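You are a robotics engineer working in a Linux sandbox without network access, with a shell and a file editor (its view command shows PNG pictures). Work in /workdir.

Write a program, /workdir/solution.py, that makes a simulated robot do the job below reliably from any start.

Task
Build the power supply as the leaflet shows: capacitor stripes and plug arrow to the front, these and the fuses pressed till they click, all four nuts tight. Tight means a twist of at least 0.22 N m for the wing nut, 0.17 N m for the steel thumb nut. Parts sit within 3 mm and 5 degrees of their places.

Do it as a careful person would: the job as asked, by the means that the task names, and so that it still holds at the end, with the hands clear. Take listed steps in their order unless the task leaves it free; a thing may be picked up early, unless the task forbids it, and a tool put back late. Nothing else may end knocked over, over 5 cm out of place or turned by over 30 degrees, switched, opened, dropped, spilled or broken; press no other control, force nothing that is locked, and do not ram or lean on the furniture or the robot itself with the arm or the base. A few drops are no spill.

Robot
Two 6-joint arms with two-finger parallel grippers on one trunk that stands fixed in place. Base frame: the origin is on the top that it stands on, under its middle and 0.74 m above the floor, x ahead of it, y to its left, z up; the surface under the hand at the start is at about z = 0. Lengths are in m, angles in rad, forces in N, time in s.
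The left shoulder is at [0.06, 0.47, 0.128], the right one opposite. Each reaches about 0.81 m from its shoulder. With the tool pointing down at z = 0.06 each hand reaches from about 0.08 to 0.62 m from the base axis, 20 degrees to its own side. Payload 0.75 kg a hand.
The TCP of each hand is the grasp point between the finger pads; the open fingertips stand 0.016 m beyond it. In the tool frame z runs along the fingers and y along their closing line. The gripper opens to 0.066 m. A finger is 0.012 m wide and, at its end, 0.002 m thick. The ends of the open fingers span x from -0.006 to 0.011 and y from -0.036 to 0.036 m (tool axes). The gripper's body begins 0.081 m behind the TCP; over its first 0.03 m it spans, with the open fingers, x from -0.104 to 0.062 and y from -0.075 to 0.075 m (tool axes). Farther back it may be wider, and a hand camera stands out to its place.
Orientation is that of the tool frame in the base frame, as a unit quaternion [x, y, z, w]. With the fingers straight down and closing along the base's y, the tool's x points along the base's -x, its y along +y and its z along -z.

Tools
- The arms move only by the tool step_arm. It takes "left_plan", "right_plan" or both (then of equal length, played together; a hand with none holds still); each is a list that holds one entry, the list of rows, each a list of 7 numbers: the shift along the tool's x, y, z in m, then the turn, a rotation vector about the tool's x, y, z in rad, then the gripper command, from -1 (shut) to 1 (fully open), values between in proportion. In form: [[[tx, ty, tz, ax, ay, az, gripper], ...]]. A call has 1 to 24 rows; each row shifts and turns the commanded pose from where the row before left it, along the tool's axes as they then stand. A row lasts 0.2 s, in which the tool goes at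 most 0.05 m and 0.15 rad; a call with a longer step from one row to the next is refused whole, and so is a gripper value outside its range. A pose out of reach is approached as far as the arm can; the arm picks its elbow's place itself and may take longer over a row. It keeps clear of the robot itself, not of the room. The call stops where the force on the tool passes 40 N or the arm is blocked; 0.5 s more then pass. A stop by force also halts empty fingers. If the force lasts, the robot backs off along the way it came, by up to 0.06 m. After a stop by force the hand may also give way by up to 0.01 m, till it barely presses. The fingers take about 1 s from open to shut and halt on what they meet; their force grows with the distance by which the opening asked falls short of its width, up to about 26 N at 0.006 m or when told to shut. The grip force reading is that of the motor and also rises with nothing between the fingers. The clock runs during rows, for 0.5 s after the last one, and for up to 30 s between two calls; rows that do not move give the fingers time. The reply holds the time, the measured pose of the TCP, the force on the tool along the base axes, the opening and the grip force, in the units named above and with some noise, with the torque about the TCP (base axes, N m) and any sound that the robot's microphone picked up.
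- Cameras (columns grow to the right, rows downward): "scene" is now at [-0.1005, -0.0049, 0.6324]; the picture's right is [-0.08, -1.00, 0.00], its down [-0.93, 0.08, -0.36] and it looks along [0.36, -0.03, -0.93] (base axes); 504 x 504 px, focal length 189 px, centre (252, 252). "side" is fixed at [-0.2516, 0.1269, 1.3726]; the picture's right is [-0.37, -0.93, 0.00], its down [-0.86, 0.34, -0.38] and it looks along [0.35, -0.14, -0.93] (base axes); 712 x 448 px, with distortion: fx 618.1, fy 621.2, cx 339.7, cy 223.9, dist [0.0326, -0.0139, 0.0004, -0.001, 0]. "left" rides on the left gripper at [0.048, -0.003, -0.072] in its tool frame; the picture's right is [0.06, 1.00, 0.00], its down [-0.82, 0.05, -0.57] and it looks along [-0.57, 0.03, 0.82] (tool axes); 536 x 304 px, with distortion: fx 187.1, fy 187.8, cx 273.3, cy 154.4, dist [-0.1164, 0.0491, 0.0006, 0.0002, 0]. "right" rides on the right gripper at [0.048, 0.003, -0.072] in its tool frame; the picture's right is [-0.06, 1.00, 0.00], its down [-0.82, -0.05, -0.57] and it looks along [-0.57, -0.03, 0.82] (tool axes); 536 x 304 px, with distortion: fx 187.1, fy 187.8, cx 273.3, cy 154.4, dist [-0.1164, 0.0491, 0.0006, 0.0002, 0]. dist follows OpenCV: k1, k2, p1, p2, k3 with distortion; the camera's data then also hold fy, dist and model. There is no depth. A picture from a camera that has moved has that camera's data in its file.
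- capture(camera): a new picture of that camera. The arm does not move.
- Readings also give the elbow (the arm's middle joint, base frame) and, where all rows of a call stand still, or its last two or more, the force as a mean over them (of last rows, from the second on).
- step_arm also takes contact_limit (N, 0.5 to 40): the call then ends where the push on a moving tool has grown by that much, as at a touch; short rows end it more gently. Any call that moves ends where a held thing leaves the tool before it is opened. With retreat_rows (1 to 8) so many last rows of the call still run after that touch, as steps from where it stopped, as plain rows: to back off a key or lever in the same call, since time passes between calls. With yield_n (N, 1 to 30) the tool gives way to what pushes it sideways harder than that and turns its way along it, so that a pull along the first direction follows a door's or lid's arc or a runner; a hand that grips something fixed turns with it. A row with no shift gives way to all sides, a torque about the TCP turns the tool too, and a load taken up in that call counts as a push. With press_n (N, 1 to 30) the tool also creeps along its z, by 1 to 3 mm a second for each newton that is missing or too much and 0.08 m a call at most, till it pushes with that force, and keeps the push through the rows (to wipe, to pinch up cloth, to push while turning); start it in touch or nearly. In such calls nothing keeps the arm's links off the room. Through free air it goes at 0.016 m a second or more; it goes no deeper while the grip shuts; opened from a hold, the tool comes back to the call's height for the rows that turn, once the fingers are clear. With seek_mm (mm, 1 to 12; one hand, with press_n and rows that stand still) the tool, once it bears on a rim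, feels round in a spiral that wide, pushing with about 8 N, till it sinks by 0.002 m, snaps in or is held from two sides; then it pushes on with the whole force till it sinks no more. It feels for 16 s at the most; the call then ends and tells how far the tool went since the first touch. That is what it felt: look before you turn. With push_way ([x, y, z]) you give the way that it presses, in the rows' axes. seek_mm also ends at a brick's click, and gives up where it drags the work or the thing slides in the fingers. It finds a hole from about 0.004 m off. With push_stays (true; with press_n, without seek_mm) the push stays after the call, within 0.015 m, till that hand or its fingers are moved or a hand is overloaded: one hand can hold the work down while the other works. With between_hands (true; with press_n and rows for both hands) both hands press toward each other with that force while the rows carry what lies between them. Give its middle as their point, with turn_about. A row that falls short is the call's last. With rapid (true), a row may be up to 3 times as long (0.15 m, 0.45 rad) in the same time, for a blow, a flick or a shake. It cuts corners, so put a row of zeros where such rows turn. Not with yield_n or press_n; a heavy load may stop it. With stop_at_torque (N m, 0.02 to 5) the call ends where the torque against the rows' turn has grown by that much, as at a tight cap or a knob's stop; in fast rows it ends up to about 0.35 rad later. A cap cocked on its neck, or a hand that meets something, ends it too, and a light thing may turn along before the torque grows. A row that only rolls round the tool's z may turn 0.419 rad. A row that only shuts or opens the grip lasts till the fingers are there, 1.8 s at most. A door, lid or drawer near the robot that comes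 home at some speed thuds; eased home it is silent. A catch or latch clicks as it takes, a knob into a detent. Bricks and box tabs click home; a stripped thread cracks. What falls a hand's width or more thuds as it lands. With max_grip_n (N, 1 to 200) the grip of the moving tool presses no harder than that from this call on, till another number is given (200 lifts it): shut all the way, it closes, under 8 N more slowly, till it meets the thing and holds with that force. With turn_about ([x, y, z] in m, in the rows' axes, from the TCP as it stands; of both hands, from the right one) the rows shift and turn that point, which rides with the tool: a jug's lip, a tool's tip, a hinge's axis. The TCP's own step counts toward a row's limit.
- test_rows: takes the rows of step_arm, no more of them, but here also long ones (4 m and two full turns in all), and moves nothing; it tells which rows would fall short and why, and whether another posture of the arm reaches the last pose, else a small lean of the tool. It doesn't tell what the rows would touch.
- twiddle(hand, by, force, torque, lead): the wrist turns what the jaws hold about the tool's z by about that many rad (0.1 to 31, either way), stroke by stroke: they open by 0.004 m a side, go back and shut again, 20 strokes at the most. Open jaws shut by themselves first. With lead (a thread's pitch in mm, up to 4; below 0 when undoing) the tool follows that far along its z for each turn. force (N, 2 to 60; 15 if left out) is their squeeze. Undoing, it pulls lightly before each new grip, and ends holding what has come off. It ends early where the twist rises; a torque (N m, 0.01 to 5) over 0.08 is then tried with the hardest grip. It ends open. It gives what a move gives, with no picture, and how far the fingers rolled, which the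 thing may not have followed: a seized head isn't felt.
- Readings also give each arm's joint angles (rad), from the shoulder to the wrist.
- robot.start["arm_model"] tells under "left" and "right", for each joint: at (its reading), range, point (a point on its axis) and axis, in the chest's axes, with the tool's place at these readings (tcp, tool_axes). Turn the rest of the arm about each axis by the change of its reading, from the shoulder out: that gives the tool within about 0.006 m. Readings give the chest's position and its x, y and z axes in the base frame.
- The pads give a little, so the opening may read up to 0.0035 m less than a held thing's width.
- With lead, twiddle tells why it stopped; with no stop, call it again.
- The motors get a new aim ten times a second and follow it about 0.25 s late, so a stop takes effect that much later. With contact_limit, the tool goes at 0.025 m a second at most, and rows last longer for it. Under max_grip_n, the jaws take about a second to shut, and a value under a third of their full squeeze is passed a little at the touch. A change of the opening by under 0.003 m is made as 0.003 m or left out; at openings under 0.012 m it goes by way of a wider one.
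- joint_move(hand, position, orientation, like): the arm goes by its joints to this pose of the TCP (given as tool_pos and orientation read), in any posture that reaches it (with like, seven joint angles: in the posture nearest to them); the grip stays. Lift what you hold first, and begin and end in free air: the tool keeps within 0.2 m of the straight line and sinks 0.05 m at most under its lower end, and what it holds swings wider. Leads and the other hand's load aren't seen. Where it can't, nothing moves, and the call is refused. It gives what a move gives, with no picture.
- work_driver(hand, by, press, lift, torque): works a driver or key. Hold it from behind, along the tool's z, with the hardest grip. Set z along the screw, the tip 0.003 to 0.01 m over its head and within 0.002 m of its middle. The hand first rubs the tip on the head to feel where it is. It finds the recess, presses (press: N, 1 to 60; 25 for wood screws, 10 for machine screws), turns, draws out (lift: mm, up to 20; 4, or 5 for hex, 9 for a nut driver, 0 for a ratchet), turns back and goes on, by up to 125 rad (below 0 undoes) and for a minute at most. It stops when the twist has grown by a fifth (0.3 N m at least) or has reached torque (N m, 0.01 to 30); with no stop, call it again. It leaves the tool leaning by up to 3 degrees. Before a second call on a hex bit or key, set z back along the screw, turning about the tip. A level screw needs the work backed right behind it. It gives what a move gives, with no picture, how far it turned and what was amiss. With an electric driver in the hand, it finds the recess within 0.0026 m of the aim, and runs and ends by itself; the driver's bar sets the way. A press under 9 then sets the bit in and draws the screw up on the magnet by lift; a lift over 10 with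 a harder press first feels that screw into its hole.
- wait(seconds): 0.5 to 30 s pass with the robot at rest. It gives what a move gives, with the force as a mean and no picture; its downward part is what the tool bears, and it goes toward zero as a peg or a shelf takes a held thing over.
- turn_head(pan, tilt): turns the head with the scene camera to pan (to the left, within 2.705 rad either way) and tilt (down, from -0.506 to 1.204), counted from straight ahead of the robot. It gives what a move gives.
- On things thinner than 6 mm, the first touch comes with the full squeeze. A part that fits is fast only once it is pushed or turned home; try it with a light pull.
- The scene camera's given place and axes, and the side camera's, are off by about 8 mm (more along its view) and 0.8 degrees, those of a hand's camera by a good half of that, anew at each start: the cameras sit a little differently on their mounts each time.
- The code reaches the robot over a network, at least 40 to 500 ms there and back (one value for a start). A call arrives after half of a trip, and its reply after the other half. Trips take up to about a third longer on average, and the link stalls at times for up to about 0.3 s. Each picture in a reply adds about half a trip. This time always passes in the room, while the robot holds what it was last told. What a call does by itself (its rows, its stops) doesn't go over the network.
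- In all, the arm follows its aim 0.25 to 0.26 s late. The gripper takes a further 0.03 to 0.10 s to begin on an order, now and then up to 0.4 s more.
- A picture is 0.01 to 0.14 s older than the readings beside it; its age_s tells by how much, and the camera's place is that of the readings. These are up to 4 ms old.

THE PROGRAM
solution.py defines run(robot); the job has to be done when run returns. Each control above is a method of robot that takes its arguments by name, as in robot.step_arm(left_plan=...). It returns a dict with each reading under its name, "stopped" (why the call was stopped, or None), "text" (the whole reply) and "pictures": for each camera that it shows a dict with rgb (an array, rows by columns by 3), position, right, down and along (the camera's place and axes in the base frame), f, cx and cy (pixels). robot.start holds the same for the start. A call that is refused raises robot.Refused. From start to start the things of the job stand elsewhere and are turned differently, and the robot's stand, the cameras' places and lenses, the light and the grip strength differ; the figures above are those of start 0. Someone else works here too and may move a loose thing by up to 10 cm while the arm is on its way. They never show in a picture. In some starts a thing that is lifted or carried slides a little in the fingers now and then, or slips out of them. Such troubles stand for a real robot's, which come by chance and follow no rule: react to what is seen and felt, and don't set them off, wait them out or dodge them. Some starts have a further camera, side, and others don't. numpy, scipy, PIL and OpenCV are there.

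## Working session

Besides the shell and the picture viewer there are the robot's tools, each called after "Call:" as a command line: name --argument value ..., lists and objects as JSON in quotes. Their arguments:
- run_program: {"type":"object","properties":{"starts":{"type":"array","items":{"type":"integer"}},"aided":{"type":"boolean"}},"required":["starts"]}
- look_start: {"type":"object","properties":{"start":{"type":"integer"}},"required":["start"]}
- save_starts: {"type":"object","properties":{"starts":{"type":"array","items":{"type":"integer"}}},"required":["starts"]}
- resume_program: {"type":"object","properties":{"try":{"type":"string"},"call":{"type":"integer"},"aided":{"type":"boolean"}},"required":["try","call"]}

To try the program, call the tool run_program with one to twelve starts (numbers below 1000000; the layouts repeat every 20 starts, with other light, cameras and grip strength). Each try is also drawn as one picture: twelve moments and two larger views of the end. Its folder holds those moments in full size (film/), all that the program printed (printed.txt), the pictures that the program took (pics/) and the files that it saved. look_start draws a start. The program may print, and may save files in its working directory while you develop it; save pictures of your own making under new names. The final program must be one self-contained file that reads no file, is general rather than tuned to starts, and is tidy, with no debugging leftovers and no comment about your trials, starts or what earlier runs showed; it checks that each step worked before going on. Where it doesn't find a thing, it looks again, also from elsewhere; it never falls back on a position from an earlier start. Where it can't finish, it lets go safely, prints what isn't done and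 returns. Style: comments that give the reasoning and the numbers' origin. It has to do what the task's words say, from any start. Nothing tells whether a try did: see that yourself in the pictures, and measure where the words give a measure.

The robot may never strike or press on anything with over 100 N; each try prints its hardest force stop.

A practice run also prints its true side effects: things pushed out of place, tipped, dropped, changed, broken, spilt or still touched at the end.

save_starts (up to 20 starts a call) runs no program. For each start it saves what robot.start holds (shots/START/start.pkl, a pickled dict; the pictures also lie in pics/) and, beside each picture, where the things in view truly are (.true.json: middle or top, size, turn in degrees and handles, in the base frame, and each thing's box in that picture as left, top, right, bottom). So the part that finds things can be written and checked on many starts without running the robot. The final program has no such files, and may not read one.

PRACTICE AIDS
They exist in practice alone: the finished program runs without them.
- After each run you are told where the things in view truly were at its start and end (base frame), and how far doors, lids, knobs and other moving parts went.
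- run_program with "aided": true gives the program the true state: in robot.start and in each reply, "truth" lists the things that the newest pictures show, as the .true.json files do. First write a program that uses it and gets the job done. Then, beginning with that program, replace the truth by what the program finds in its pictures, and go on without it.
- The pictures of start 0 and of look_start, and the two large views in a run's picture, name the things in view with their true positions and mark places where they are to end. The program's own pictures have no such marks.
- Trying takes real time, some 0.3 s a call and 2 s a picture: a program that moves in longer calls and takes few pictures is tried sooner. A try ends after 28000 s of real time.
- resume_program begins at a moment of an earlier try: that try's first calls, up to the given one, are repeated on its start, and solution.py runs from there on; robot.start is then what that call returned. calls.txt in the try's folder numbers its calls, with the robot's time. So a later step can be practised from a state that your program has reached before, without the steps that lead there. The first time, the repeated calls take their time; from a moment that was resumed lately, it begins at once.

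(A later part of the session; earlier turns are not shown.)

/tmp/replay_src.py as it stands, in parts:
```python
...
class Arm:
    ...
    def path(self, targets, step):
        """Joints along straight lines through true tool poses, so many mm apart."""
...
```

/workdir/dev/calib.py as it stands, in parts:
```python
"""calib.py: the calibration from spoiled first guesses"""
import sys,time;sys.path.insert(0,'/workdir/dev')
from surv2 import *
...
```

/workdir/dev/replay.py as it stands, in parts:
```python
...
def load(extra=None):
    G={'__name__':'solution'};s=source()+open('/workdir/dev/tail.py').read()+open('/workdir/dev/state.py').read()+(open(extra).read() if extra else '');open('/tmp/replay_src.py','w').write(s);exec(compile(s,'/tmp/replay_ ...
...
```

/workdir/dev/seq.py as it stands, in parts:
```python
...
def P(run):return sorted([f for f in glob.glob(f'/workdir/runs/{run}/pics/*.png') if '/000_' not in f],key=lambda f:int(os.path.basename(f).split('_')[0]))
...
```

Call:
run_program --starts '[152,153,154,155,156,157,158,159,160,161,162,171]'

```text
start 152: the program ran to its end; ended at 1088 s after 711 calls; force stops 0; side effects: none; picture: runs/048_start152/film.png
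truly, at the start (base frame, m): red rubber pad middle [0.327, 0.235, 0.016], turned -90.0 degrees; ring transformer middle [0.203, 0.24, 0.019], turned -90.0 degrees; clamp disc middle [0.32, 0.323, 0.016], turned -90.0 degrees; red rubber pad middle [0.327, 0.153, 0.016], turned -90.0 degrees; ring transformer middle [0.203, 0.153, 0.019], turned -90.0 degrees; clamp disc middle [0.21, 0.323, 0.016], turned -90.0 degrees; white spacer middle [0.28, -0.175, 0.012], turned -90.0 degrees; white spacer middle [0.235, -0.175, 0.012], turned -90.0 degrees; white spacer middle [0.28, -0.223, 0.012], turned -90.0 degrees; white spacer middle [0.235, -0.223, 0.012], turned -90.0 degrees; regulator board middle [0.307, -0.33, 0.031], turned -90.0 degrees; wing nut middle [0.268, 0.277, 0.014], turned -78.0 degrees; wing nut middle [0.268, 0.195, 0.014], turned -103.0 degrees; steel thumb nut middle [0.185, -0.173, 0.012], turned -90.0 degrees; steel thumb nut middle [0.185, -0.227, 0.012], turned -90.0 degrees; blue capacitor middle [0.337, -0.173, 0.025], turned -55.0 degrees
truly, at the end (base frame, m): red rubber pad middle [0.228, 0.056, 0.015], turned -90.0 degrees; ring transformer middle [0.301, 0.057, 0.031], turned -89.0 degrees; clamp disc middle [0.228, 0.057, 0.046], turned -90.0 degrees; red rubber pad middle [0.301, 0.056, 0.015], turned -89.0 degrees; ring transformer middle [0.228, 0.056, 0.031], turned -90.0 degrees; clamp disc middle [0.301, 0.057, 0.046], turned -89.0 degrees; white spacer middle [0.212, -0.002, 0.021], turned -105.0 degrees; white spacer middle [0.318, -0.002, 0.021], turned -73.0 degrees; white spacer middle [0.318, -0.108, 0.021], turned -71.0 degrees; white spacer middle [0.212, -0.108, 0.021], turned -90.0 degrees; regulator board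 middle [0.265, -0.055, 0.044], turned -90.0 degrees; wing nut middle [0.302, 0.056, 0.056], turned 84.0 degrees; wing nut middle [0.228, 0.056, 0.056], turned -115.0 degrees; steel thumb nut middle [0.318, -0.108, 0.037], turned 99.0 degrees; steel thumb nut middle [0.212, -0.002, 0.037], turned 126.0 degrees; blue capacitor middle [0.295, -0.077, 0.05], turned -90.0 degrees
The power supply is built.

start 153: the program ran to its end; ended at 1162 s after 690 calls; force stops 0; side effects: none; picture: runs/048_start153/film.png
truly, at the start (base frame, m): red rubber pad middle [0.327, 0.235, 0.016], turned -90.0 degrees; ring transformer middle [0.203, 0.24, 0.019], turned -90.0 degrees; clamp disc middle [0.32, 0.323, 0.016], turned -90.0 degrees; red rubber pad middle [0.327, 0.153, 0.016], turned -90.0 degrees; ring transformer middle [0.203, 0.153, 0.019], turned -90.0 degrees; clamp disc middle [0.21, 0.323, 0.016], turned -90.0 degrees; white spacer middle [0.28, -0.175, 0.012], turned -90.0 degrees; white spacer middle [0.235, -0.175, 0.012], turned -90.0 degrees; white spacer middle [0.28, -0.223, 0.012], turned -90.0 degrees; white spacer middle [0.235, -0.223, 0.012], turned -90.0 degrees; regulator board middle [0.307, -0.33, 0.031], turned -90.0 degrees; wing nut middle [0.268, 0.277, 0.014], turned -78.0 degrees; wing nut middle [0.268, 0.195, 0.014], turned -103.0 degrees; steel thumb nut middle [0.185, -0.173, 0.012], turned -90.0 degrees; steel thumb nut middle [0.185, -0.227, 0.012], turned -90.0 degrees; blue capacitor middle [0.337, -0.173, 0.025], turned -55.0 degrees
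truly, at the end (base frame, m): red rubber pad middle [0.229, 0.056, 0.015], turned -91.0 degrees; ring transformer middle [0.228, 0.056, 0.031], turned -91.0 degrees; clamp disc middle [0.229, 0.056, 0.046], turned -91.0 degrees; red rubber pad middle [0.302, 0.056, 0.015], turned -91.0 degrees; ring transformer middle [0.302, 0.056, 0.031], turned -91.0 degrees; clamp disc middle [0.301, 0.056, 0.046], turned -91.0 degrees; white spacer middle [0.212, -0.108, 0.021], turned -91.0 degrees; white spacer middle [0.318, -0.108, 0.021], turned -92.0 degrees; white spacer middle [0.318, -0.003, 0.021], turned -76.0 degrees; white spacer middle [0.212, -0.002, 0.021], turned -106.0 degrees; regulator board middle [0.266, -0.056, 0.044], turned -90.0 degrees; wing nut middle [0.302, 0.056, 0.056], turned 85.0 degrees; wing nut middle [0.228, 0.056, 0.056], turned -118.0 degrees; steel thumb nut middle [0.318, -0.108, 0.037], turned 103.0 degrees; steel thumb nut middle [0.212, -0.002, 0.037], turned 120.0 degrees; blue capacitor middle [0.296, -0.078, 0.05], turned -90.0 degrees
The power supply is built.

start 154: the program ran to its end; ended at 1203 s after 797 calls; force stops 0; side effects: none; picture: runs/048_start154/film.png
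truly, at the start (base frame, m): red rubber pad middle [0.327, 0.235, 0.016], turned -90.0 degrees; ring transformer middle [0.203, 0.24, 0.019], turned -90.0 degrees; clamp disc middle [0.32, 0.323, 0.016], turned -90.0 degrees; red rubber pad middle [0.327, 0.153, 0.016], turned -90.0 degrees; ring transformer middle [0.203, 0.153, 0.019], turned -90.0 degrees; clamp disc middle [0.21, 0.323, 0.016], turned -90.0 degrees; white spacer middle [0.28, -0.175, 0.012], turned -90.0 degrees; white spacer middle [0.235, -0.175, 0.012], turned -90.0 degrees; white spacer middle [0.28, -0.223, 0.012], turned -90.0 degrees; white spacer middle [0.235, -0.223, 0.012], turned -90.0 degrees; regulator board middle [0.307, -0.33, 0.031], turned -90.0 degrees; wing nut middle [0.268, 0.277, 0.014], turned -78.0 degrees; wing nut middle [0.268, 0.195, 0.014], turned -103.0 degrees; steel thumb nut middle [0.185, -0.173, 0.012], turned -90.0 degrees; steel thumb nut middle [0.185, -0.227, 0.012], turned -90.0 degrees; blue capacitor middle [0.337, -0.173, 0.025], turned -55.0 degrees
truly, at the end (base frame, m): red rubber pad middle [0.302, 0.055, 0.015], turned -90.0 degrees; ring transformer middle [0.301, 0.055, 0.031], turned -91.0 degrees; clamp disc middle [0.229, 0.056, 0.046], turned -90.0 degrees; red rubber pad middle [0.229, 0.056, 0.015], turned -90.0 degrees; ring transformer middle [0.229, 0.056, 0.031], turned -87.0 degrees; clamp disc middle [0.302, 0.055, 0.046], turned -90.0 degrees; white spacer middle [0.212, -0.002, 0.021], turned -105.0 degrees; white spacer middle [0.318, -0.108, 0.021], turned -90.0 degrees; white spacer middle [0.319, -0.002, 0.021], turned -75.0 degrees; white spacer middle [0.213, -0.108, 0.021], turned -90.0 degrees; regulator board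 middle [0.265, -0.056, 0.044], turned -90.0 degrees; wing nut middle [0.302, 0.056, 0.056], turned 65.0 degrees; wing nut middle [0.228, 0.056, 0.056], turned -110.0 degrees; steel thumb nut middle [0.318, -0.108, 0.037], turned 98.0 degrees; steel thumb nut middle [0.212, -0.002, 0.037], turned 110.0 degrees; blue capacitor middle [0.295, -0.078, 0.05], turned -90.0 degrees
Trying again: the transformer is no longer where it was
Trying again: the wing nut did not go down to its seat
The power supply is built.

start 155: the program ran to its end; ended at 1206 s after 682 calls; force stops 0; side effects: none; picture: runs/048_start155/film.png
truly, at the start (base frame, m): red rubber pad middle [0.327, 0.235, 0.016], turned -90.0 degrees; ring transformer middle [0.203, 0.24, 0.019], turned -90.0 degrees; clamp disc middle [0.32, 0.323, 0.016], turned -90.0 degrees; red rubber pad middle [0.327, 0.153, 0.016], turned -90.0 degrees; ring transformer middle [0.203, 0.153, 0.019], turned -90.0 degrees; clamp disc middle [0.21, 0.323, 0.016], turned -90.0 degrees; white spacer middle [0.28, -0.175, 0.012], turned -90.0 degrees; white spacer middle [0.235, -0.175, 0.012], turned -90.0 degrees; white spacer middle [0.28, -0.223, 0.012], turned -90.0 degrees; white spacer middle [0.235, -0.223, 0.012], turned -90.0 degrees; regulator board middle [0.307, -0.33, 0.031], turned -90.0 degrees; wing nut middle [0.268, 0.277, 0.014], turned -78.0 degrees; wing nut middle [0.268, 0.195, 0.014], turned -103.0 degrees; steel thumb nut middle [0.185, -0.173, 0.012], turned -90.0 degrees; steel thumb nut middle [0.185, -0.227, 0.012], turned -90.0 degrees; blue capacitor middle [0.337, -0.173, 0.025], turned -55.0 degrees
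truly, at the end (base frame, m): red rubber pad middle [0.229, 0.057, 0.015], turned -89.0 degrees; ring transformer middle [0.302, 0.056, 0.031], turned -89.0 degrees; clamp disc middle [0.229, 0.057, 0.046], turned -89.0 degrees; red rubber pad middle [0.303, 0.056, 0.015], turned -88.0 degrees; ring transformer middle [0.229, 0.057, 0.031], turned -89.0 degrees; clamp disc middle [0.302, 0.056, 0.046], turned -88.0 degrees; white spacer middle [0.318, -0.108, 0.021], turned -88.0 degrees; white spacer middle [0.213, -0.001, 0.021], turned -89.0 degrees; white spacer middle [0.318, -0.002, 0.021], turned -116.0 degrees; white spacer middle [0.212, -0.108, 0.021], turned -84.0 degrees; regulator board middle [0.266, -0.055, 0.044], turned -90.0 degrees; wing nut middle [0.302, 0.056, 0.056], turned 84.0 degrees; wing nut middle [0.228, 0.056, 0.056], turned -112.0 degrees; steel thumb nut middle [0.318, -0.108, 0.037], turned 100.0 degrees; steel thumb nut middle [0.212, -0.002, 0.037], turned 119.0 degrees; blue capacitor middle [0.296, -0.078, 0.05], turned -90.0 degrees
The power supply is built.

start 156: the program ran to its end; ended at 1053 s after 688 calls; force stops 0; side effects: none; picture: runs/048_start156/film.png
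truly, at the start (base frame, m): red rubber pad middle [0.327, 0.235, 0.016], turned -90.0 degrees; ring transformer middle [0.203, 0.24, 0.019], turned -90.0 degrees; clamp disc middle [0.32, 0.323, 0.016], turned -90.0 degrees; red rubber pad middle [0.327, 0.153, 0.016], turned -90.0 degrees; ring transformer middle [0.203, 0.153, 0.019], turned -90.0 degrees; clamp disc middle [0.21, 0.323, 0.016], turned -90.0 degrees; white spacer middle [0.28, -0.175, 0.012], turned -90.0 degrees; white spacer middle [0.235, -0.175, 0.012], turned -90.0 degrees; white spacer middle [0.28, -0.223, 0.012], turned -90.0 degrees; white spacer middle [0.235, -0.223, 0.012], turned -90.0 degrees; regulator board middle [0.307, -0.33, 0.031], turned -90.0 degrees; wing nut middle [0.268, 0.277, 0.014], turned -78.0 degrees; wing nut middle [0.268, 0.195, 0.014], turned -103.0 degrees; steel thumb nut middle [0.185, -0.173, 0.012], turned -90.0 degrees; steel thumb nut middle [0.185, -0.227, 0.012], turned -90.0 degrees; blue capacitor middle [0.337, -0.173, 0.025], turned -55.0 degrees
truly, at the end (base frame, m): red rubber pad middle [0.302, 0.056, 0.015], turned -90.0 degrees; ring transformer middle [0.228, 0.056, 0.031], turned -90.0 degrees; clamp disc middle [0.301, 0.057, 0.046], turned -90.0 degrees; red rubber pad middle [0.228, 0.055, 0.015], turned -90.0 degrees; ring transformer middle [0.302, 0.056, 0.031], turned -90.0 degrees; clamp disc middle [0.229, 0.056, 0.046], turned -90.0 degrees; white spacer middle [0.212, -0.002, 0.021], turned -105.0 degrees; white spacer middle [0.318, -0.107, 0.021], turned -89.0 degrees; white spacer middle [0.212, -0.108, 0.021], turned -90.0 degrees; white spacer middle [0.318, -0.002, 0.021], turned -76.0 degrees; regulator board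 middle [0.266, -0.054, 0.044], turned -90.0 degrees; wing nut middle [0.302, 0.056, 0.056], turned 65.0 degrees; wing nut middle [0.228, 0.056, 0.056], turned -123.0 degrees; steel thumb nut middle [0.318, -0.108, 0.037], turned 97.0 degrees; steel thumb nut middle [0.212, -0.002, 0.037], turned 115.0 degrees; blue capacitor middle [0.296, -0.076, 0.05], turned -90.0 degrees
The power supply is built.

start 157: the program ran to its end; ended at 1058 s after 715 calls; force stops 0; side effects: none; picture: runs/048_start157/film.png
truly, at the start (base frame, m): red rubber pad middle [0.327, 0.235, 0.016], turned -90.0 degrees; ring transformer middle [0.203, 0.24, 0.019], turned -90.0 degrees; clamp disc middle [0.32, 0.323, 0.016], turned -90.0 degrees; red rubber pad middle [0.327, 0.153, 0.016], turned -90.0 degrees; ring transformer middle [0.203, 0.153, 0.019], turned -90.0 degrees; clamp disc middle [0.21, 0.323, 0.016], turned -90.0 degrees; white spacer middle [0.28, -0.175, 0.012], turned -90.0 degrees; white spacer middle [0.235, -0.175, 0.012], turned -90.0 degrees; white spacer middle [0.28, -0.223, 0.012], turned -90.0 degrees; white spacer middle [0.235, -0.223, 0.012], turned -90.0 degrees; regulator board middle [0.307, -0.33, 0.031], turned -90.0 degrees; wing nut middle [0.268, 0.277, 0.014], turned -78.0 degrees; wing nut middle [0.268, 0.195, 0.014], turned -103.0 degrees; steel thumb nut middle [0.185, -0.173, 0.012], turned -90.0 degrees; steel thumb nut middle [0.185, -0.227, 0.012], turned -90.0 degrees; blue capacitor middle [0.337, -0.173, 0.025], turned -55.0 degrees
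truly, at the end (base frame, m): red rubber pad middle [0.229, 0.055, 0.015], turned -89.0 degrees; ring transformer middle [0.301, 0.055, 0.031], turned -90.0 degrees; clamp disc middle [0.301, 0.056, 0.046], turned -90.0 degrees; red rubber pad middle [0.301, 0.056, 0.015], turned -90.0 degrees; ring transformer middle [0.229, 0.055, 0.031], turned -133.0 degrees; clamp disc middle [0.229, 0.055, 0.046], turned -90.0 degrees; white spacer middle [0.212, -0.003, 0.021], turned -105.0 degrees; white spacer middle [0.319, -0.002, 0.021], turned -75.0 degrees; white spacer middle [0.318, -0.108, 0.021], turned -90.0 degrees; white spacer middle [0.212, -0.108, 0.021], turned -90.0 degrees; regulator board middle [0.265, -0.056, 0.044], turned -90.0 degrees; wing nut middle [0.302, 0.056, 0.056], turned 69.0 degrees; wing nut middle [0.228, 0.055, 0.056], turned -111.0 degrees; steel thumb nut middle [0.318, -0.108, 0.037], turned 83.0 degrees; steel thumb nut middle [0.212, -0.003, 0.037], turned 122.0 degrees; blue capacitor middle [0.295, -0.034, 0.05], turned -90.0 degrees
Trying again: the transformer is no longer where it was
The power supply is built.

start 158: the program ran to its end; ended at 1113 s after 710 calls; force stops 0; side effects: none; picture: runs/048_start158/film.png
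truly, at the start (base frame, m): red rubber pad middle [0.327, 0.235, 0.016], turned -90.0 degrees; ring transformer middle [0.203, 0.24, 0.019], turned -90.0 degrees; clamp disc middle [0.32, 0.323, 0.016], turned -90.0 degrees; red rubber pad middle [0.327, 0.153, 0.016], turned -90.0 degrees; ring transformer middle [0.203, 0.153, 0.019], turned -90.0 degrees; clamp disc middle [0.21, 0.323, 0.016], turned -90.0 degrees; white spacer middle [0.28, -0.175, 0.012], turned -90.0 degrees; white spacer middle [0.235, -0.175, 0.012], turned -90.0 degrees; white spacer middle [0.28, -0.223, 0.012], turned -90.0 degrees; white spacer middle [0.235, -0.223, 0.012], turned -90.0 degrees; regulator board middle [0.307, -0.33, 0.031], turned -90.0 degrees; wing nut middle [0.268, 0.277, 0.014], turned -78.0 degrees; wing nut middle [0.268, 0.195, 0.014], turned -103.0 degrees; steel thumb nut middle [0.185, -0.173, 0.012], turned -90.0 degrees; steel thumb nut middle [0.185, -0.227, 0.012], turned -90.0 degrees; blue capacitor middle [0.337, -0.173, 0.025], turned -55.0 degrees
truly, at the end (base frame, m): red rubber pad middle [0.229, 0.056, 0.015], turned -91.0 degrees; ring transformer middle [0.301, 0.055, 0.031], turned -91.0 degrees; clamp disc middle [0.228, 0.057, 0.046], turned -91.0 degrees; red rubber pad middle [0.302, 0.055, 0.015], turned -90.0 degrees; ring transformer middle [0.229, 0.056, 0.031], turned -90.0 degrees; clamp disc middle [0.301, 0.055, 0.046], turned -91.0 degrees; white spacer middle [0.318, -0.002, 0.021], turned -90.0 degrees; white spacer middle [0.318, -0.108, 0.021], turned -91.0 degrees; white spacer middle [0.212, -0.002, 0.021], turned -106.0 degrees; white spacer middle [0.212, -0.108, 0.021], turned -91.0 degrees; regulator board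 middle [0.265, -0.055, 0.044], turned -90.0 degrees; wing nut middle [0.302, 0.056, 0.056], turned 81.0 degrees; wing nut middle [0.228, 0.056, 0.056], turned -113.0 degrees; steel thumb nut middle [0.318, -0.108, 0.037], turned 81.0 degrees; steel thumb nut middle [0.212, -0.002, 0.037], turned 119.0 degrees; blue capacitor middle [0.295, -0.033, 0.05], turned -90.0 degrees
The power supply is built.

start 159: the program ran to its end; ended at 1021 s after 682 calls; force stops 0; side effects: none; picture: runs/048_start159/film.png
truly, at the start (base frame, m): red rubber pad middle [0.327, 0.235, 0.016], turned -90.0 degrees; ring transformer middle [0.203, 0.24, 0.019], turned -90.0 degrees; clamp disc middle [0.32, 0.323, 0.016], turned -90.0 degrees; red rubber pad middle [0.327, 0.153, 0.016], turned -90.0 degrees; ring transformer middle [0.203, 0.153, 0.019], turned -90.0 degrees; clamp disc middle [0.21, 0.323, 0.016], turned -90.0 degrees; white spacer middle [0.28, -0.175, 0.012], turned -90.0 degrees; white spacer middle [0.235, -0.175, 0.012], turned -90.0 degrees; white spacer middle [0.28, -0.223, 0.012], turned -90.0 degrees; white spacer middle [0.235, -0.223, 0.012], turned -90.0 degrees; regulator board middle [0.307, -0.33, 0.031], turned -90.0 degrees; wing nut middle [0.268, 0.277, 0.014], turned -78.0 degrees; wing nut middle [0.268, 0.195, 0.014], turned -103.0 degrees; steel thumb nut middle [0.185, -0.173, 0.012], turned -90.0 degrees; steel thumb nut middle [0.185, -0.227, 0.012], turned -90.0 degrees; blue capacitor middle [0.337, -0.173, 0.025], turned -55.0 degrees
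truly, at the end (base frame, m): red rubber pad middle [0.302, 0.058, 0.015], turned -90.0 degrees; ring transformer middle [0.229, 0.057, 0.031], turned -90.0 degrees; clamp disc middle [0.229, 0.057, 0.046], turned -87.0 degrees; red rubber pad middle [0.229, 0.057, 0.015], turned -89.0 degrees; ring transformer middle [0.302, 0.057, 0.031], turned -89.0 degrees; clamp disc middle [0.301, 0.057, 0.046], turned -90.0 degrees; white spacer middle [0.318, -0.001, 0.021], turned -88.0 degrees; white spacer middle [0.212, -0.001, 0.021], turned -104.0 degrees; white spacer middle [0.212, -0.107, 0.021], turned -89.0 degrees; white spacer middle [0.318, -0.107, 0.021], turned -89.0 degrees; regulator board middle [0.265, -0.054, 0.044], turned -90.0 degrees; wing nut middle [0.302, 0.057, 0.056], turned 64.0 degrees; wing nut middle [0.228, 0.057, 0.056], turned -113.0 degrees; steel thumb nut middle [0.318, -0.107, 0.037], turned 104.0 degrees; steel thumb nut middle [0.212, -0.001, 0.037], turned 118.0 degrees; blue capacitor middle [0.295, -0.076, 0.05], turned -90.0 degrees
The power supply is built.

start 160: the program ran to its end; ended at 1006 s after 705 calls; force stops 0; side effects: none; picture: runs/048_start160/film.png
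truly, at the start (base frame, m): red rubber pad middle [0.327, 0.235, 0.016], turned -90.0 degrees; ring transformer middle [0.203, 0.24, 0.019], turned -90.0 degrees; clamp disc middle [0.32, 0.323, 0.016], turned -90.0 degrees; red rubber pad middle [0.327, 0.153, 0.016], turned -90.0 degrees; ring transformer middle [0.203, 0.153, 0.019], turned -90.0 degrees; clamp disc middle [0.21, 0.323, 0.016], turned -90.0 degrees; white spacer middle [0.28, -0.175, 0.012], turned -90.0 degrees; white spacer middle [0.235, -0.175, 0.012], turned -90.0 degrees; white spacer middle [0.28, -0.223, 0.012], turned -90.0 degrees; white spacer middle [0.235, -0.223, 0.012], turned -90.0 degrees; regulator board middle [0.307, -0.33, 0.031], turned -90.0 degrees; wing nut middle [0.268, 0.277, 0.014], turned -78.0 degrees; wing nut middle [0.268, 0.195, 0.014], turned -103.0 degrees; steel thumb nut middle [0.185, -0.173, 0.012], turned -90.0 degrees; steel thumb nut middle [0.185, -0.227, 0.012], turned -90.0 degrees; blue capacitor middle [0.337, -0.173, 0.025], turned -55.0 degrees
truly, at the end (base frame, m): red rubber pad middle [0.229, 0.057, 0.015], turned -91.0 degrees; ring transformer middle [0.303, 0.056, 0.031], turned -90.0 degrees; clamp disc middle [0.229, 0.057, 0.046], turned -91.0 degrees; red rubber pad middle [0.303, 0.057, 0.015], turned -90.0 degrees; ring transformer middle [0.23, 0.057, 0.031], turned -91.0 degrees; clamp disc middle [0.303, 0.056, 0.046], turned -91.0 degrees; white spacer middle [0.319, -0.001, 0.021], turned -76.0 degrees; white spacer middle [0.213, -0.002, 0.021], turned -105.0 degrees; white spacer middle [0.319, -0.107, 0.021], turned -108.0 degrees; white spacer middle [0.212, -0.107, 0.021], turned -91.0 degrees; regulator board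 middle [0.266, -0.055, 0.044], turned -90.0 degrees; wing nut middle [0.302, 0.057, 0.056], turned 69.0 degrees; wing nut middle [0.228, 0.057, 0.056], turned -113.0 degrees; steel thumb nut middle [0.213, -0.001, 0.037], turned 115.0 degrees; steel thumb nut middle [0.319, -0.107, 0.037], turned 82.0 degrees; blue capacitor middle [0.296, -0.033, 0.05], turned -90.0 degrees
Trying again: the wing nut is no longer where it was
The power supply is built.

start 161: the program ran to its end; ended at 1166 s after 703 calls; force stops 0; side effects: none; picture: runs/048_start161/film.png
truly, at the start (base frame, m): red rubber pad middle [0.327, 0.235, 0.016], turned -90.0 degrees; ring transformer middle [0.203, 0.24, 0.019], turned -90.0 degrees; clamp disc middle [0.32, 0.323, 0.016], turned -90.0 degrees; red rubber pad middle [0.327, 0.153, 0.016], turned -90.0 degrees; ring transformer middle [0.203, 0.153, 0.019], turned -90.0 degrees; clamp disc middle [0.21, 0.323, 0.016], turned -90.0 degrees; white spacer middle [0.28, -0.175, 0.012], turned -90.0 degrees; white spacer middle [0.235, -0.175, 0.012], turned -90.0 degrees; white spacer middle [0.28, -0.223, 0.012], turned -90.0 degrees; white spacer middle [0.235, -0.223, 0.012], turned -90.0 degrees; regulator board middle [0.307, -0.33, 0.031], turned -90.0 degrees; wing nut middle [0.268, 0.277, 0.014], turned -78.0 degrees; wing nut middle [0.268, 0.195, 0.014], turned -103.0 degrees; steel thumb nut middle [0.185, -0.173, 0.012], turned -90.0 degrees; steel thumb nut middle [0.185, -0.227, 0.012], turned -90.0 degrees; blue capacitor middle [0.337, -0.173, 0.025], turned -55.0 degrees
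truly, at the end (base frame, m): red rubber pad middle [0.228, 0.057, 0.015], turned -89.0 degrees; ring transformer middle [0.229, 0.056, 0.031], turned -89.0 degrees; clamp disc middle [0.228, 0.056, 0.046], turned -90.0 degrees; red rubber pad middle [0.302, 0.056, 0.015], turned -89.0 degrees; ring transformer middle [0.302, 0.057, 0.031], turned -90.0 degrees; clamp disc middle [0.302, 0.056, 0.046], turned -89.0 degrees; white spacer middle [0.318, -0.108, 0.021], turned -87.0 degrees; white spacer middle [0.212, -0.108, 0.021], turned -90.0 degrees; white spacer middle [0.212, -0.002, 0.021], turned -89.0 degrees; white spacer middle [0.318, -0.003, 0.021], turned -119.0 degrees; regulator board middle [0.266, -0.055, 0.044], turned -90.0 degrees; wing nut middle [0.302, 0.056, 0.056], turned 80.0 degrees; wing nut middle [0.228, 0.056, 0.056], turned -112.0 degrees; steel thumb nut middle [0.318, -0.108, 0.037], turned 100.0 degrees; steel thumb nut middle [0.212, -0.002, 0.037], turned 114.0 degrees; blue capacitor middle [0.296, -0.033, 0.05], turned -90.0 degrees
Trying again: the fuse is no longer where it was
The power supply is built.

start 162: the program ran to its end; ended at 1228 s after 750 calls; force stops 0; side effects: none; picture: runs/048_start162/film.png
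truly, at the start (base frame, m): red rubber pad middle [0.327, 0.235, 0.016], turned -90.0 degrees; ring transformer middle [0.203, 0.24, 0.019], turned -90.0 degrees; clamp disc middle [0.32, 0.323, 0.016], turned -90.0 degrees; red rubber pad middle [0.327, 0.153, 0.016], turned -90.0 degrees; ring transformer middle [0.203, 0.153, 0.019], turned -90.0 degrees; clamp disc middle [0.21, 0.323, 0.016], turned -90.0 degrees; white spacer middle [0.28, -0.175, 0.012], turned -90.0 degrees; white spacer middle [0.235, -0.175, 0.012], turned -90.0 degrees; white spacer middle [0.28, -0.223, 0.012], turned -90.0 degrees; white spacer middle [0.235, -0.223, 0.012], turned -90.0 degrees; regulator board middle [0.307, -0.33, 0.031], turned -90.0 degrees; wing nut middle [0.268, 0.277, 0.014], turned -78.0 degrees; wing nut middle [0.268, 0.195, 0.014], turned -103.0 degrees; steel thumb nut middle [0.185, -0.173, 0.012], turned -90.0 degrees; steel thumb nut middle [0.185, -0.227, 0.012], turned -90.0 degrees; blue capacitor middle [0.337, -0.173, 0.025], turned -55.0 degrees
truly, at the end (base frame, m): red rubber pad middle [0.228, 0.057, 0.015], turned -90.0 degrees; ring transformer middle [0.3, 0.056, 0.031], turned -90.0 degrees; clamp disc middle [0.227, 0.057, 0.046], turned -90.0 degrees; red rubber pad middle [0.301, 0.056, 0.015], turned -89.0 degrees; ring transformer middle [0.228, 0.057, 0.031], turned -90.0 degrees; clamp disc middle [0.301, 0.056, 0.046], turned -89.0 degrees; white spacer middle [0.317, -0.108, 0.021], turned -91.0 degrees; white spacer middle [0.317, -0.001, 0.021], turned -75.0 degrees; white spacer middle [0.212, -0.002, 0.021], turned -46.0 degrees; white spacer middle [0.211, -0.107, 0.021], turned -90.0 degrees; regulator board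 middle [0.264, -0.055, 0.044], turned -90.0 degrees; wing nut middle [0.302, 0.056, 0.056], turned 69.0 degrees; wing nut middle [0.228, 0.056, 0.056], turned -112.0 degrees; steel thumb nut middle [0.212, -0.002, 0.037], turned 115.0 degrees; steel thumb nut middle [0.318, -0.108, 0.037], turned 97.0 degrees; blue capacitor middle [0.294, -0.077, 0.05], turned -90.0 degrees
Trying again: the hand was stopped in row 8 (right hand): the held thing left the tool; the commanded pose is now the measured one
The power supply is built.

start 171: the program ran to its end; ended at 1193 s after 735 calls; force stops 0; side effects: none; picture: runs/048_start171/film.png
truly, at the start (base frame, m): red rubber pad middle [0.327, 0.235, 0.016], turned -90.0 degrees; ring transformer middle [0.203, 0.24, 0.019], turned -90.0 degrees; clamp disc middle [0.32, 0.323, 0.016], turned -90.0 degrees; red rubber pad middle [0.327, 0.153, 0.016], turned -90.0 degrees; ring transformer middle [0.203, 0.153, 0.019], turned -90.0 degrees; clamp disc middle [0.21, 0.323, 0.016], turned -90.0 degrees; white spacer middle [0.28, -0.175, 0.012], turned -90.0 degrees; white spacer middle [0.235, -0.175, 0.012], turned -90.0 degrees; white spacer middle [0.28, -0.223, 0.012], turned -90.0 degrees; white spacer middle [0.235, -0.223, 0.012], turned -90.0 degrees; regulator board middle [0.307, -0.33, 0.031], turned -90.0 degrees; wing nut middle [0.268, 0.277, 0.014], turned -78.0 degrees; wing nut middle [0.268, 0.195, 0.014], turned -103.0 degrees; steel thumb nut middle [0.185, -0.173, 0.012], turned -90.0 degrees; steel thumb nut middle [0.185, -0.227, 0.012], turned -90.0 degrees; blue capacitor middle [0.337, -0.173, 0.025], turned -55.0 degrees
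truly, at the end (base frame, m): red rubber pad middle [0.229, 0.056, 0.015], turned -77.0 degrees; ring transformer middle [0.301, 0.057, 0.031], turned -90.0 degrees; clamp disc middle [0.229, 0.057, 0.046], turned -90.0 degrees; red rubber pad middle [0.302, 0.057, 0.015], turned -90.0 degrees; ring transformer middle [0.228, 0.057, 0.031], turned -90.0 degrees; clamp disc middle [0.301, 0.057, 0.046], turned -90.0 degrees; white spacer middle [0.213, -0.001, 0.021], turned -90.0 degrees; white spacer middle [0.213, -0.107, 0.021], turned -90.0 degrees; white spacer middle [0.319, -0.107, 0.021], turned -90.0 degrees; white spacer middle [0.319, -0.001, 0.021], turned -90.0 degrees; regulator board middle [0.267, -0.054, 0.044], turned -90.0 degrees; wing nut middle [0.302, 0.057, 0.056], turned 67.0 degrees; wing nut middle [0.228, 0.056, 0.056], turned -112.0 degrees; steel thumb nut middle [0.319, -0.107, 0.037], turned 125.0 degrees; steel thumb nut middle [0.213, -0.002, 0.037], turned 125.0 degrees; blue capacitor middle [0.297, -0.032, 0.05], turned -90.0 degrees
Trying again: the hand was stopped in row 3 (right hand): the held thing left the tool; the commanded pose is now the measured one
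The power supply is built.
```

```bash
cd /workdir && cat dev/seq.py && ls runs/048_start152 runs/048_start152/film && ls runs/048_start152/pics | tail -12
```

```text
"""seq.py RUN a b [step]: crops of the a-th to b-th picture of a try without log"""
import cv2,glob,numpy as np,os,sys
def P(run):return sorted([f for f in glob.glob(f'/workdir/runs/{run}/pics/*.png') if '/000_' not in f],key=lambda f:int(os.path.basename(f).split('_')[0]))
def calls(run):return [int(l.split()[0]) for l in open(f'/workdir/runs/{run}/calls.txt') if 'capture' in l]
if __name__=='__main__':
    run=sys.argv[1];a,b=int(sys.argv[2]),int(sys.argv[3]);p=P(run);c=calls(run);p=p[len(p)-len(c):];W=int(os.environ.get('W',70));S=int(os.environ.get('S',160));cols=1600//S;ims=[]
    for n,f in zip(c,p):
        if a<=n<=b:
            o=cv2.resize(cv2.imread(f)[::-1,::-1][max(175-W,0):175+W,263-W:263+W],(S,S),interpolation=cv2.INTER_AREA);cv2.putText(o,str(n),(3,15),0,.5,(0,255,255),1);ims.append(o)
    while len(ims)%cols:ims.append(ims[0]*0)
    cv2.imwrite('/tmp/o.png',np.vstack([np.hstack(ims[i:i+cols]) for i in range(0,len(ims),cols)]))
runs/048_start152:
calls.txt
film
film.png
pics
printed.txt
solution.py

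runs/048_start152/film:
00_0s.png
01_40s.png
02_95s.png
03_136s.png
04_192s.png
05_267s.png
06_369s.png
07_507s.png
08_701s.png
09_821s.png
10_961s.png
11_1088s.png
749_right.json
749_right.png
752_right.json
752_right.png
754_right.json
754_right.png
757_right.json
757_right.png
759_right.json
759_right.png
766_right.json
766_right.png
```

View /workdir/runs/048_start162/film.png

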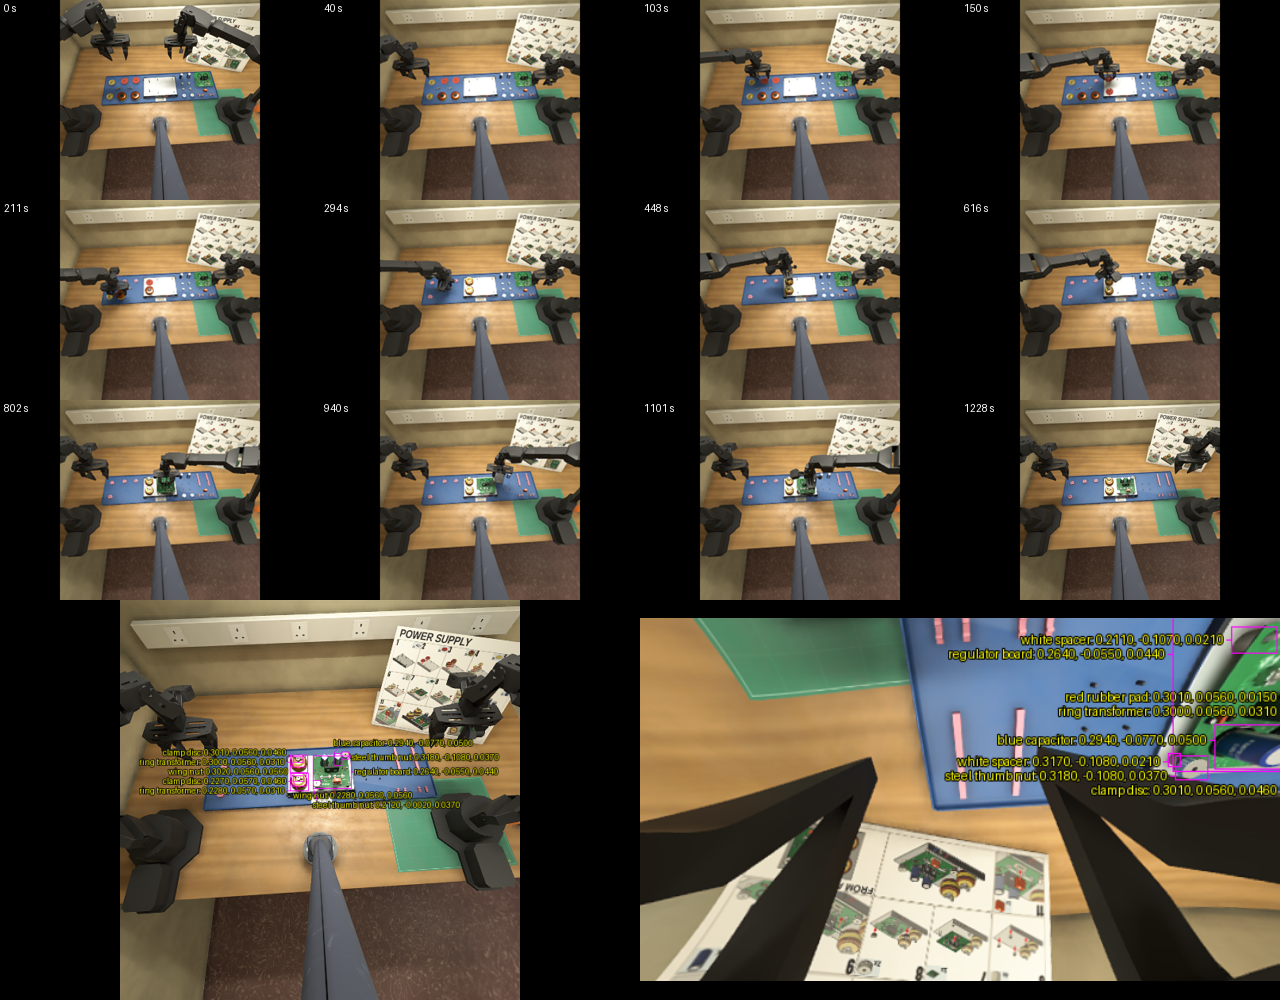

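```bash
cd /workdir && cat > dev/ends.py <<'EOF'
"""ends.py PREFIX: the last hand pictures of each try of a run"""
import sys,glob,os,cv2,numpy as np
sys.path.insert(0,'/workdir/dev')
import seq
runs=sorted(os.path.basename(d) for d in glob.glob(f'/workdir/runs/{sys.argv[1]}_*'))
for k,name in((-8,'a'),(-1,'b')):
    ims=[]
    for r in runs:
        im=cv2.imread(seq.P(r)[k])[::-1,::-1][64:304,143:383]
        o=cv2.resize(im,(400,400),interpolation=cv2.INTER_CUBIC);cv2.putText(o,r,(3,15),0,.5,(0,255,255),1);ims.append(o)
    while len(ims)%4:ims.append(ims[0]*0)
    cv2.imwrite(f'/tmp/{name}.png',np.vstack([np.hstack(ims[i:i+4]) for i in range(0,len(ims),4)]))
EOF
python3 dev/ends.py 048
```

```text
(no output)
```

View /tmp/a.png

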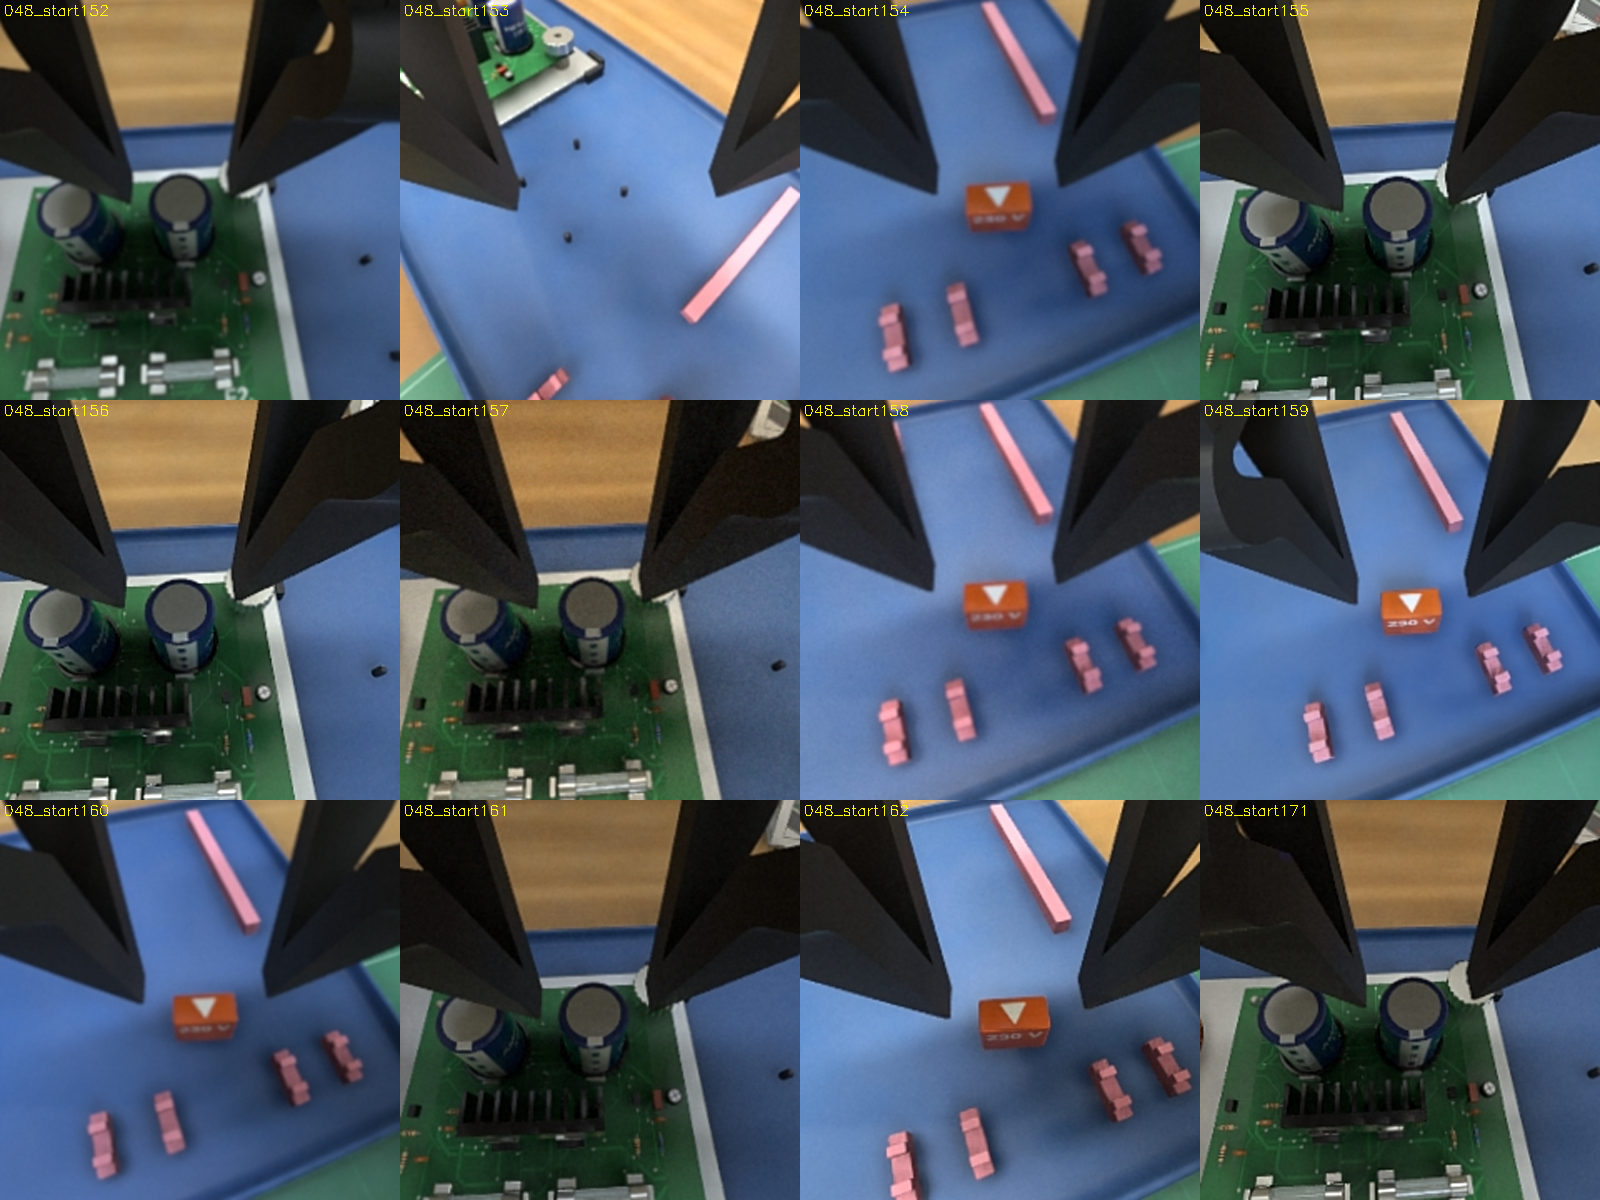

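View /tmp/b.png

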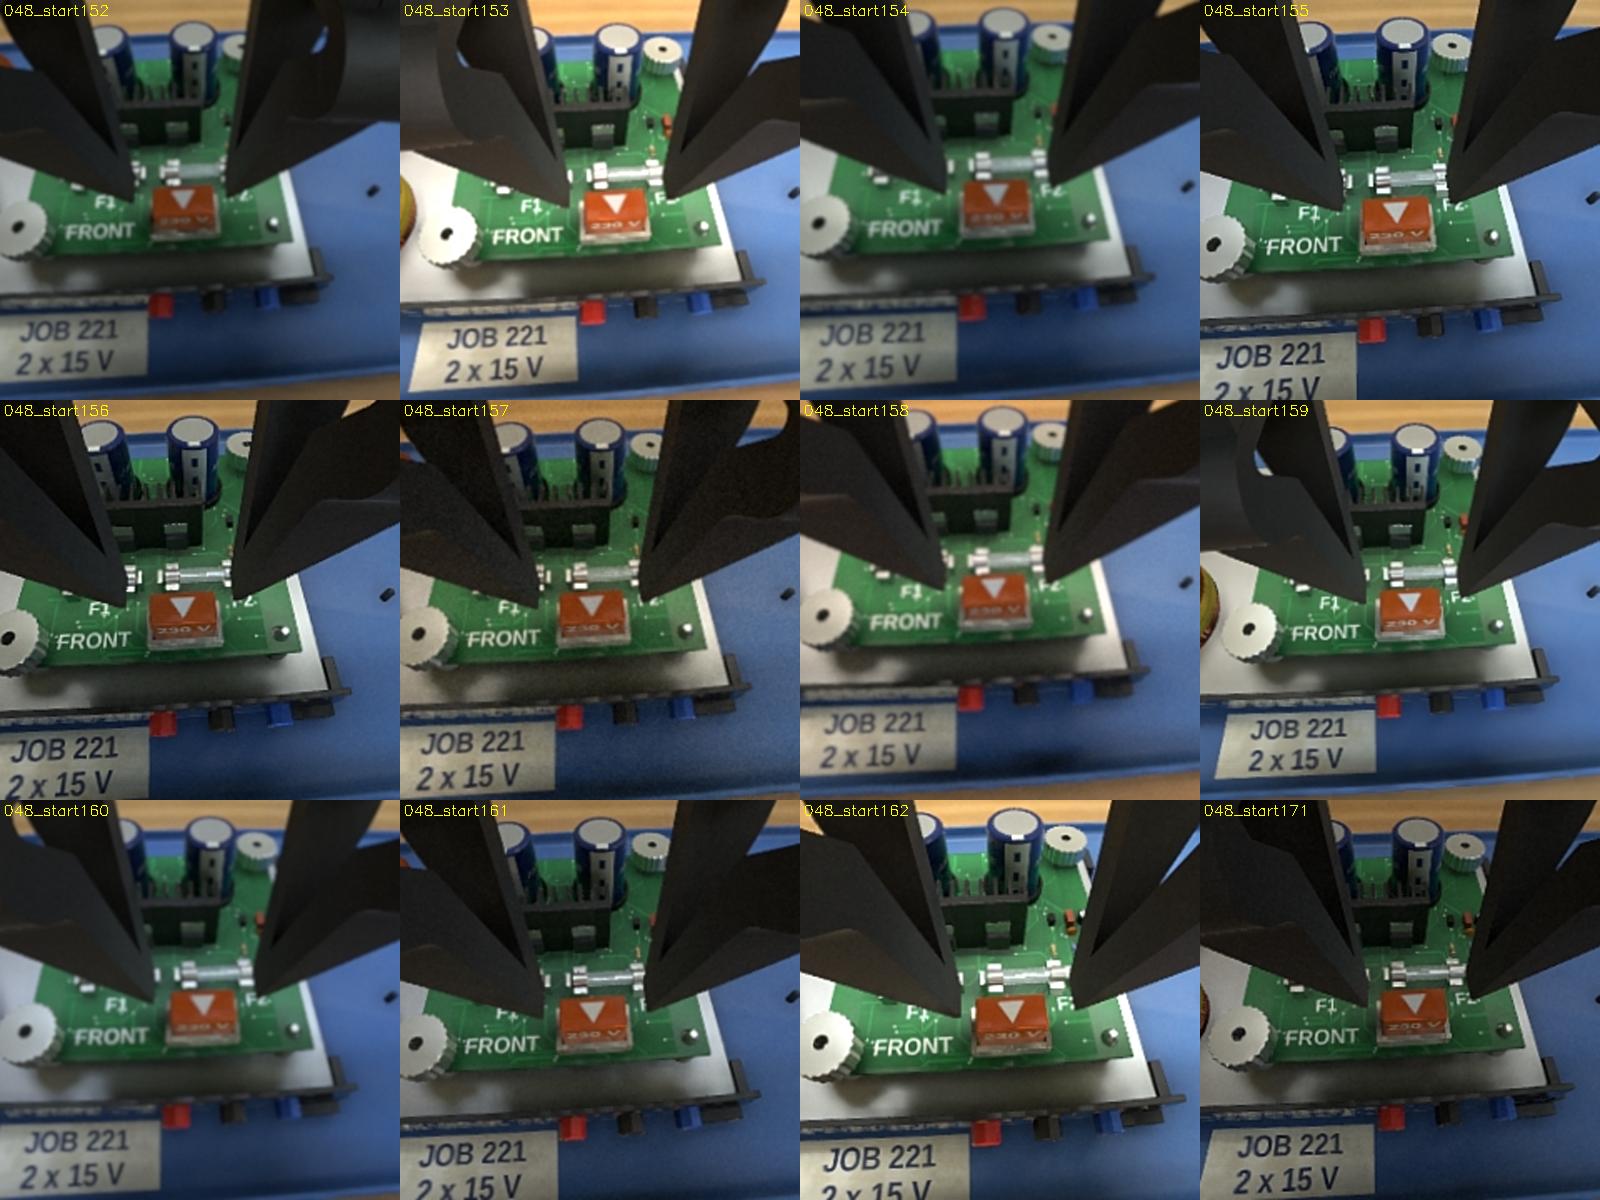

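```bash
cd /workdir && cat runs/048_start152/pics/766_right.json | head -30; python3 - <<'EOF'
import sys,json;sys.path.insert(0,'dev')
import seq,numpy as np
for r in('048_start152','048_start153'):
    for f in seq.P(r)[-14:]:
        print(f,np.round(np.array(json.load(open(f[:-3]+'json'))['position'])*1000))
EOF
tail -5 runs/048_start152/calls.txt
```

```text
{"position": [0.1751, -0.0687, 0.1535], "right": [0.0182, 0.9988, -0.0438], "down": [0.8066, 0.0112, 0.591], "along": [0.5908, -0.046, -0.8055], "f": 187.1, "cx": 273.3, "cy": 154.4, "fy": 187.8, "dist": [-0.1164, 0.0491, 0.0006, 0.0002, 0], "model": "radial", "age_s": 0.09}/workdir/runs/048_start152/pics/727_right.png [ 302. -198.  118.]
/workdir/runs/048_start152/pics/729_right.png [ 300. -198.  117.]
/workdir/runs/048_start152/pics/731_right.png [ 300. -199.  143.]
/workdir/runs/048_start152/pics/734_right.png [251. -77. 162.]
/workdir/runs/048_start152/pics/736_right.png [252. -76. 148.]
/workdir/runs/048_start152/pics/739_right.png [252. -77. 141.]
/workdir/runs/048_start152/pics/744_right.png [252. -78. 171.]
/workdir/runs/048_start152/pics/747_right.png [ 174. -312.  134.]
/workdir/runs/048_start152/pics/749_right.png [ 174. -312.  101.]
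/workdir/runs/048_start152/pics/752_right.png [ 174. -312.  100.]
/workdir/runs/048_start152/pics/754_right.png [ 175. -312.  125.]
/workdir/runs/048_start152/pics/757_right.png [175. -70. 152.]
/workdir/runs/048_start152/pics/759_right.png [176. -68. 136.]
/workdir/runs/048_start152/pics/766_right.png [175. -69. 154.]
/workdir/runs/048_start153/pics/704_right.png [244. -67. 146.]
/workdir/runs/048_start153/pics/708_right.png [243. -68. 138.]
/workdir/runs/048_start153/pics/713_right.png [244. -68. 172.]
/workdir/runs/048_start153/pics/716_right.png [ 216. -119.  181.]
/workdir/runs/048_start153/pics/718_right.png [ 152. -199.  179.]
/workdir/runs/048_start153/pics/720_right.png [ 254. -197.  179.]
/workdir/runs/048_start153/pics/722_right.png [ 215. -276.  179.]
/workdir/runs/048_start153/pics/724_right.png [ 169. -301.  132.]
/workdir/runs/048_start153/pics/726_right.png [ 168. -304.  100.]
/workdir/runs/048_start153/pics/728_right.png [ 167. -304.  100.]
/workdir/runs/048_start153/pics/730_right.png [ 168. -304.  125.]
/workdir/runs/048_start153/pics/733_right.png [164. -60. 153.]
/workdir/runs/048_start153/pics/735_right.png [164. -58. 136.]
/workdir/runs/048_start153/pics/745_right.png [165. -58. 155.]
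707 1081.1 s step_arm
708 1082.0 s step_arm
709 1084.2 s step_arm
710 1084.4 s capture
711 1087.9 s step_arm
```

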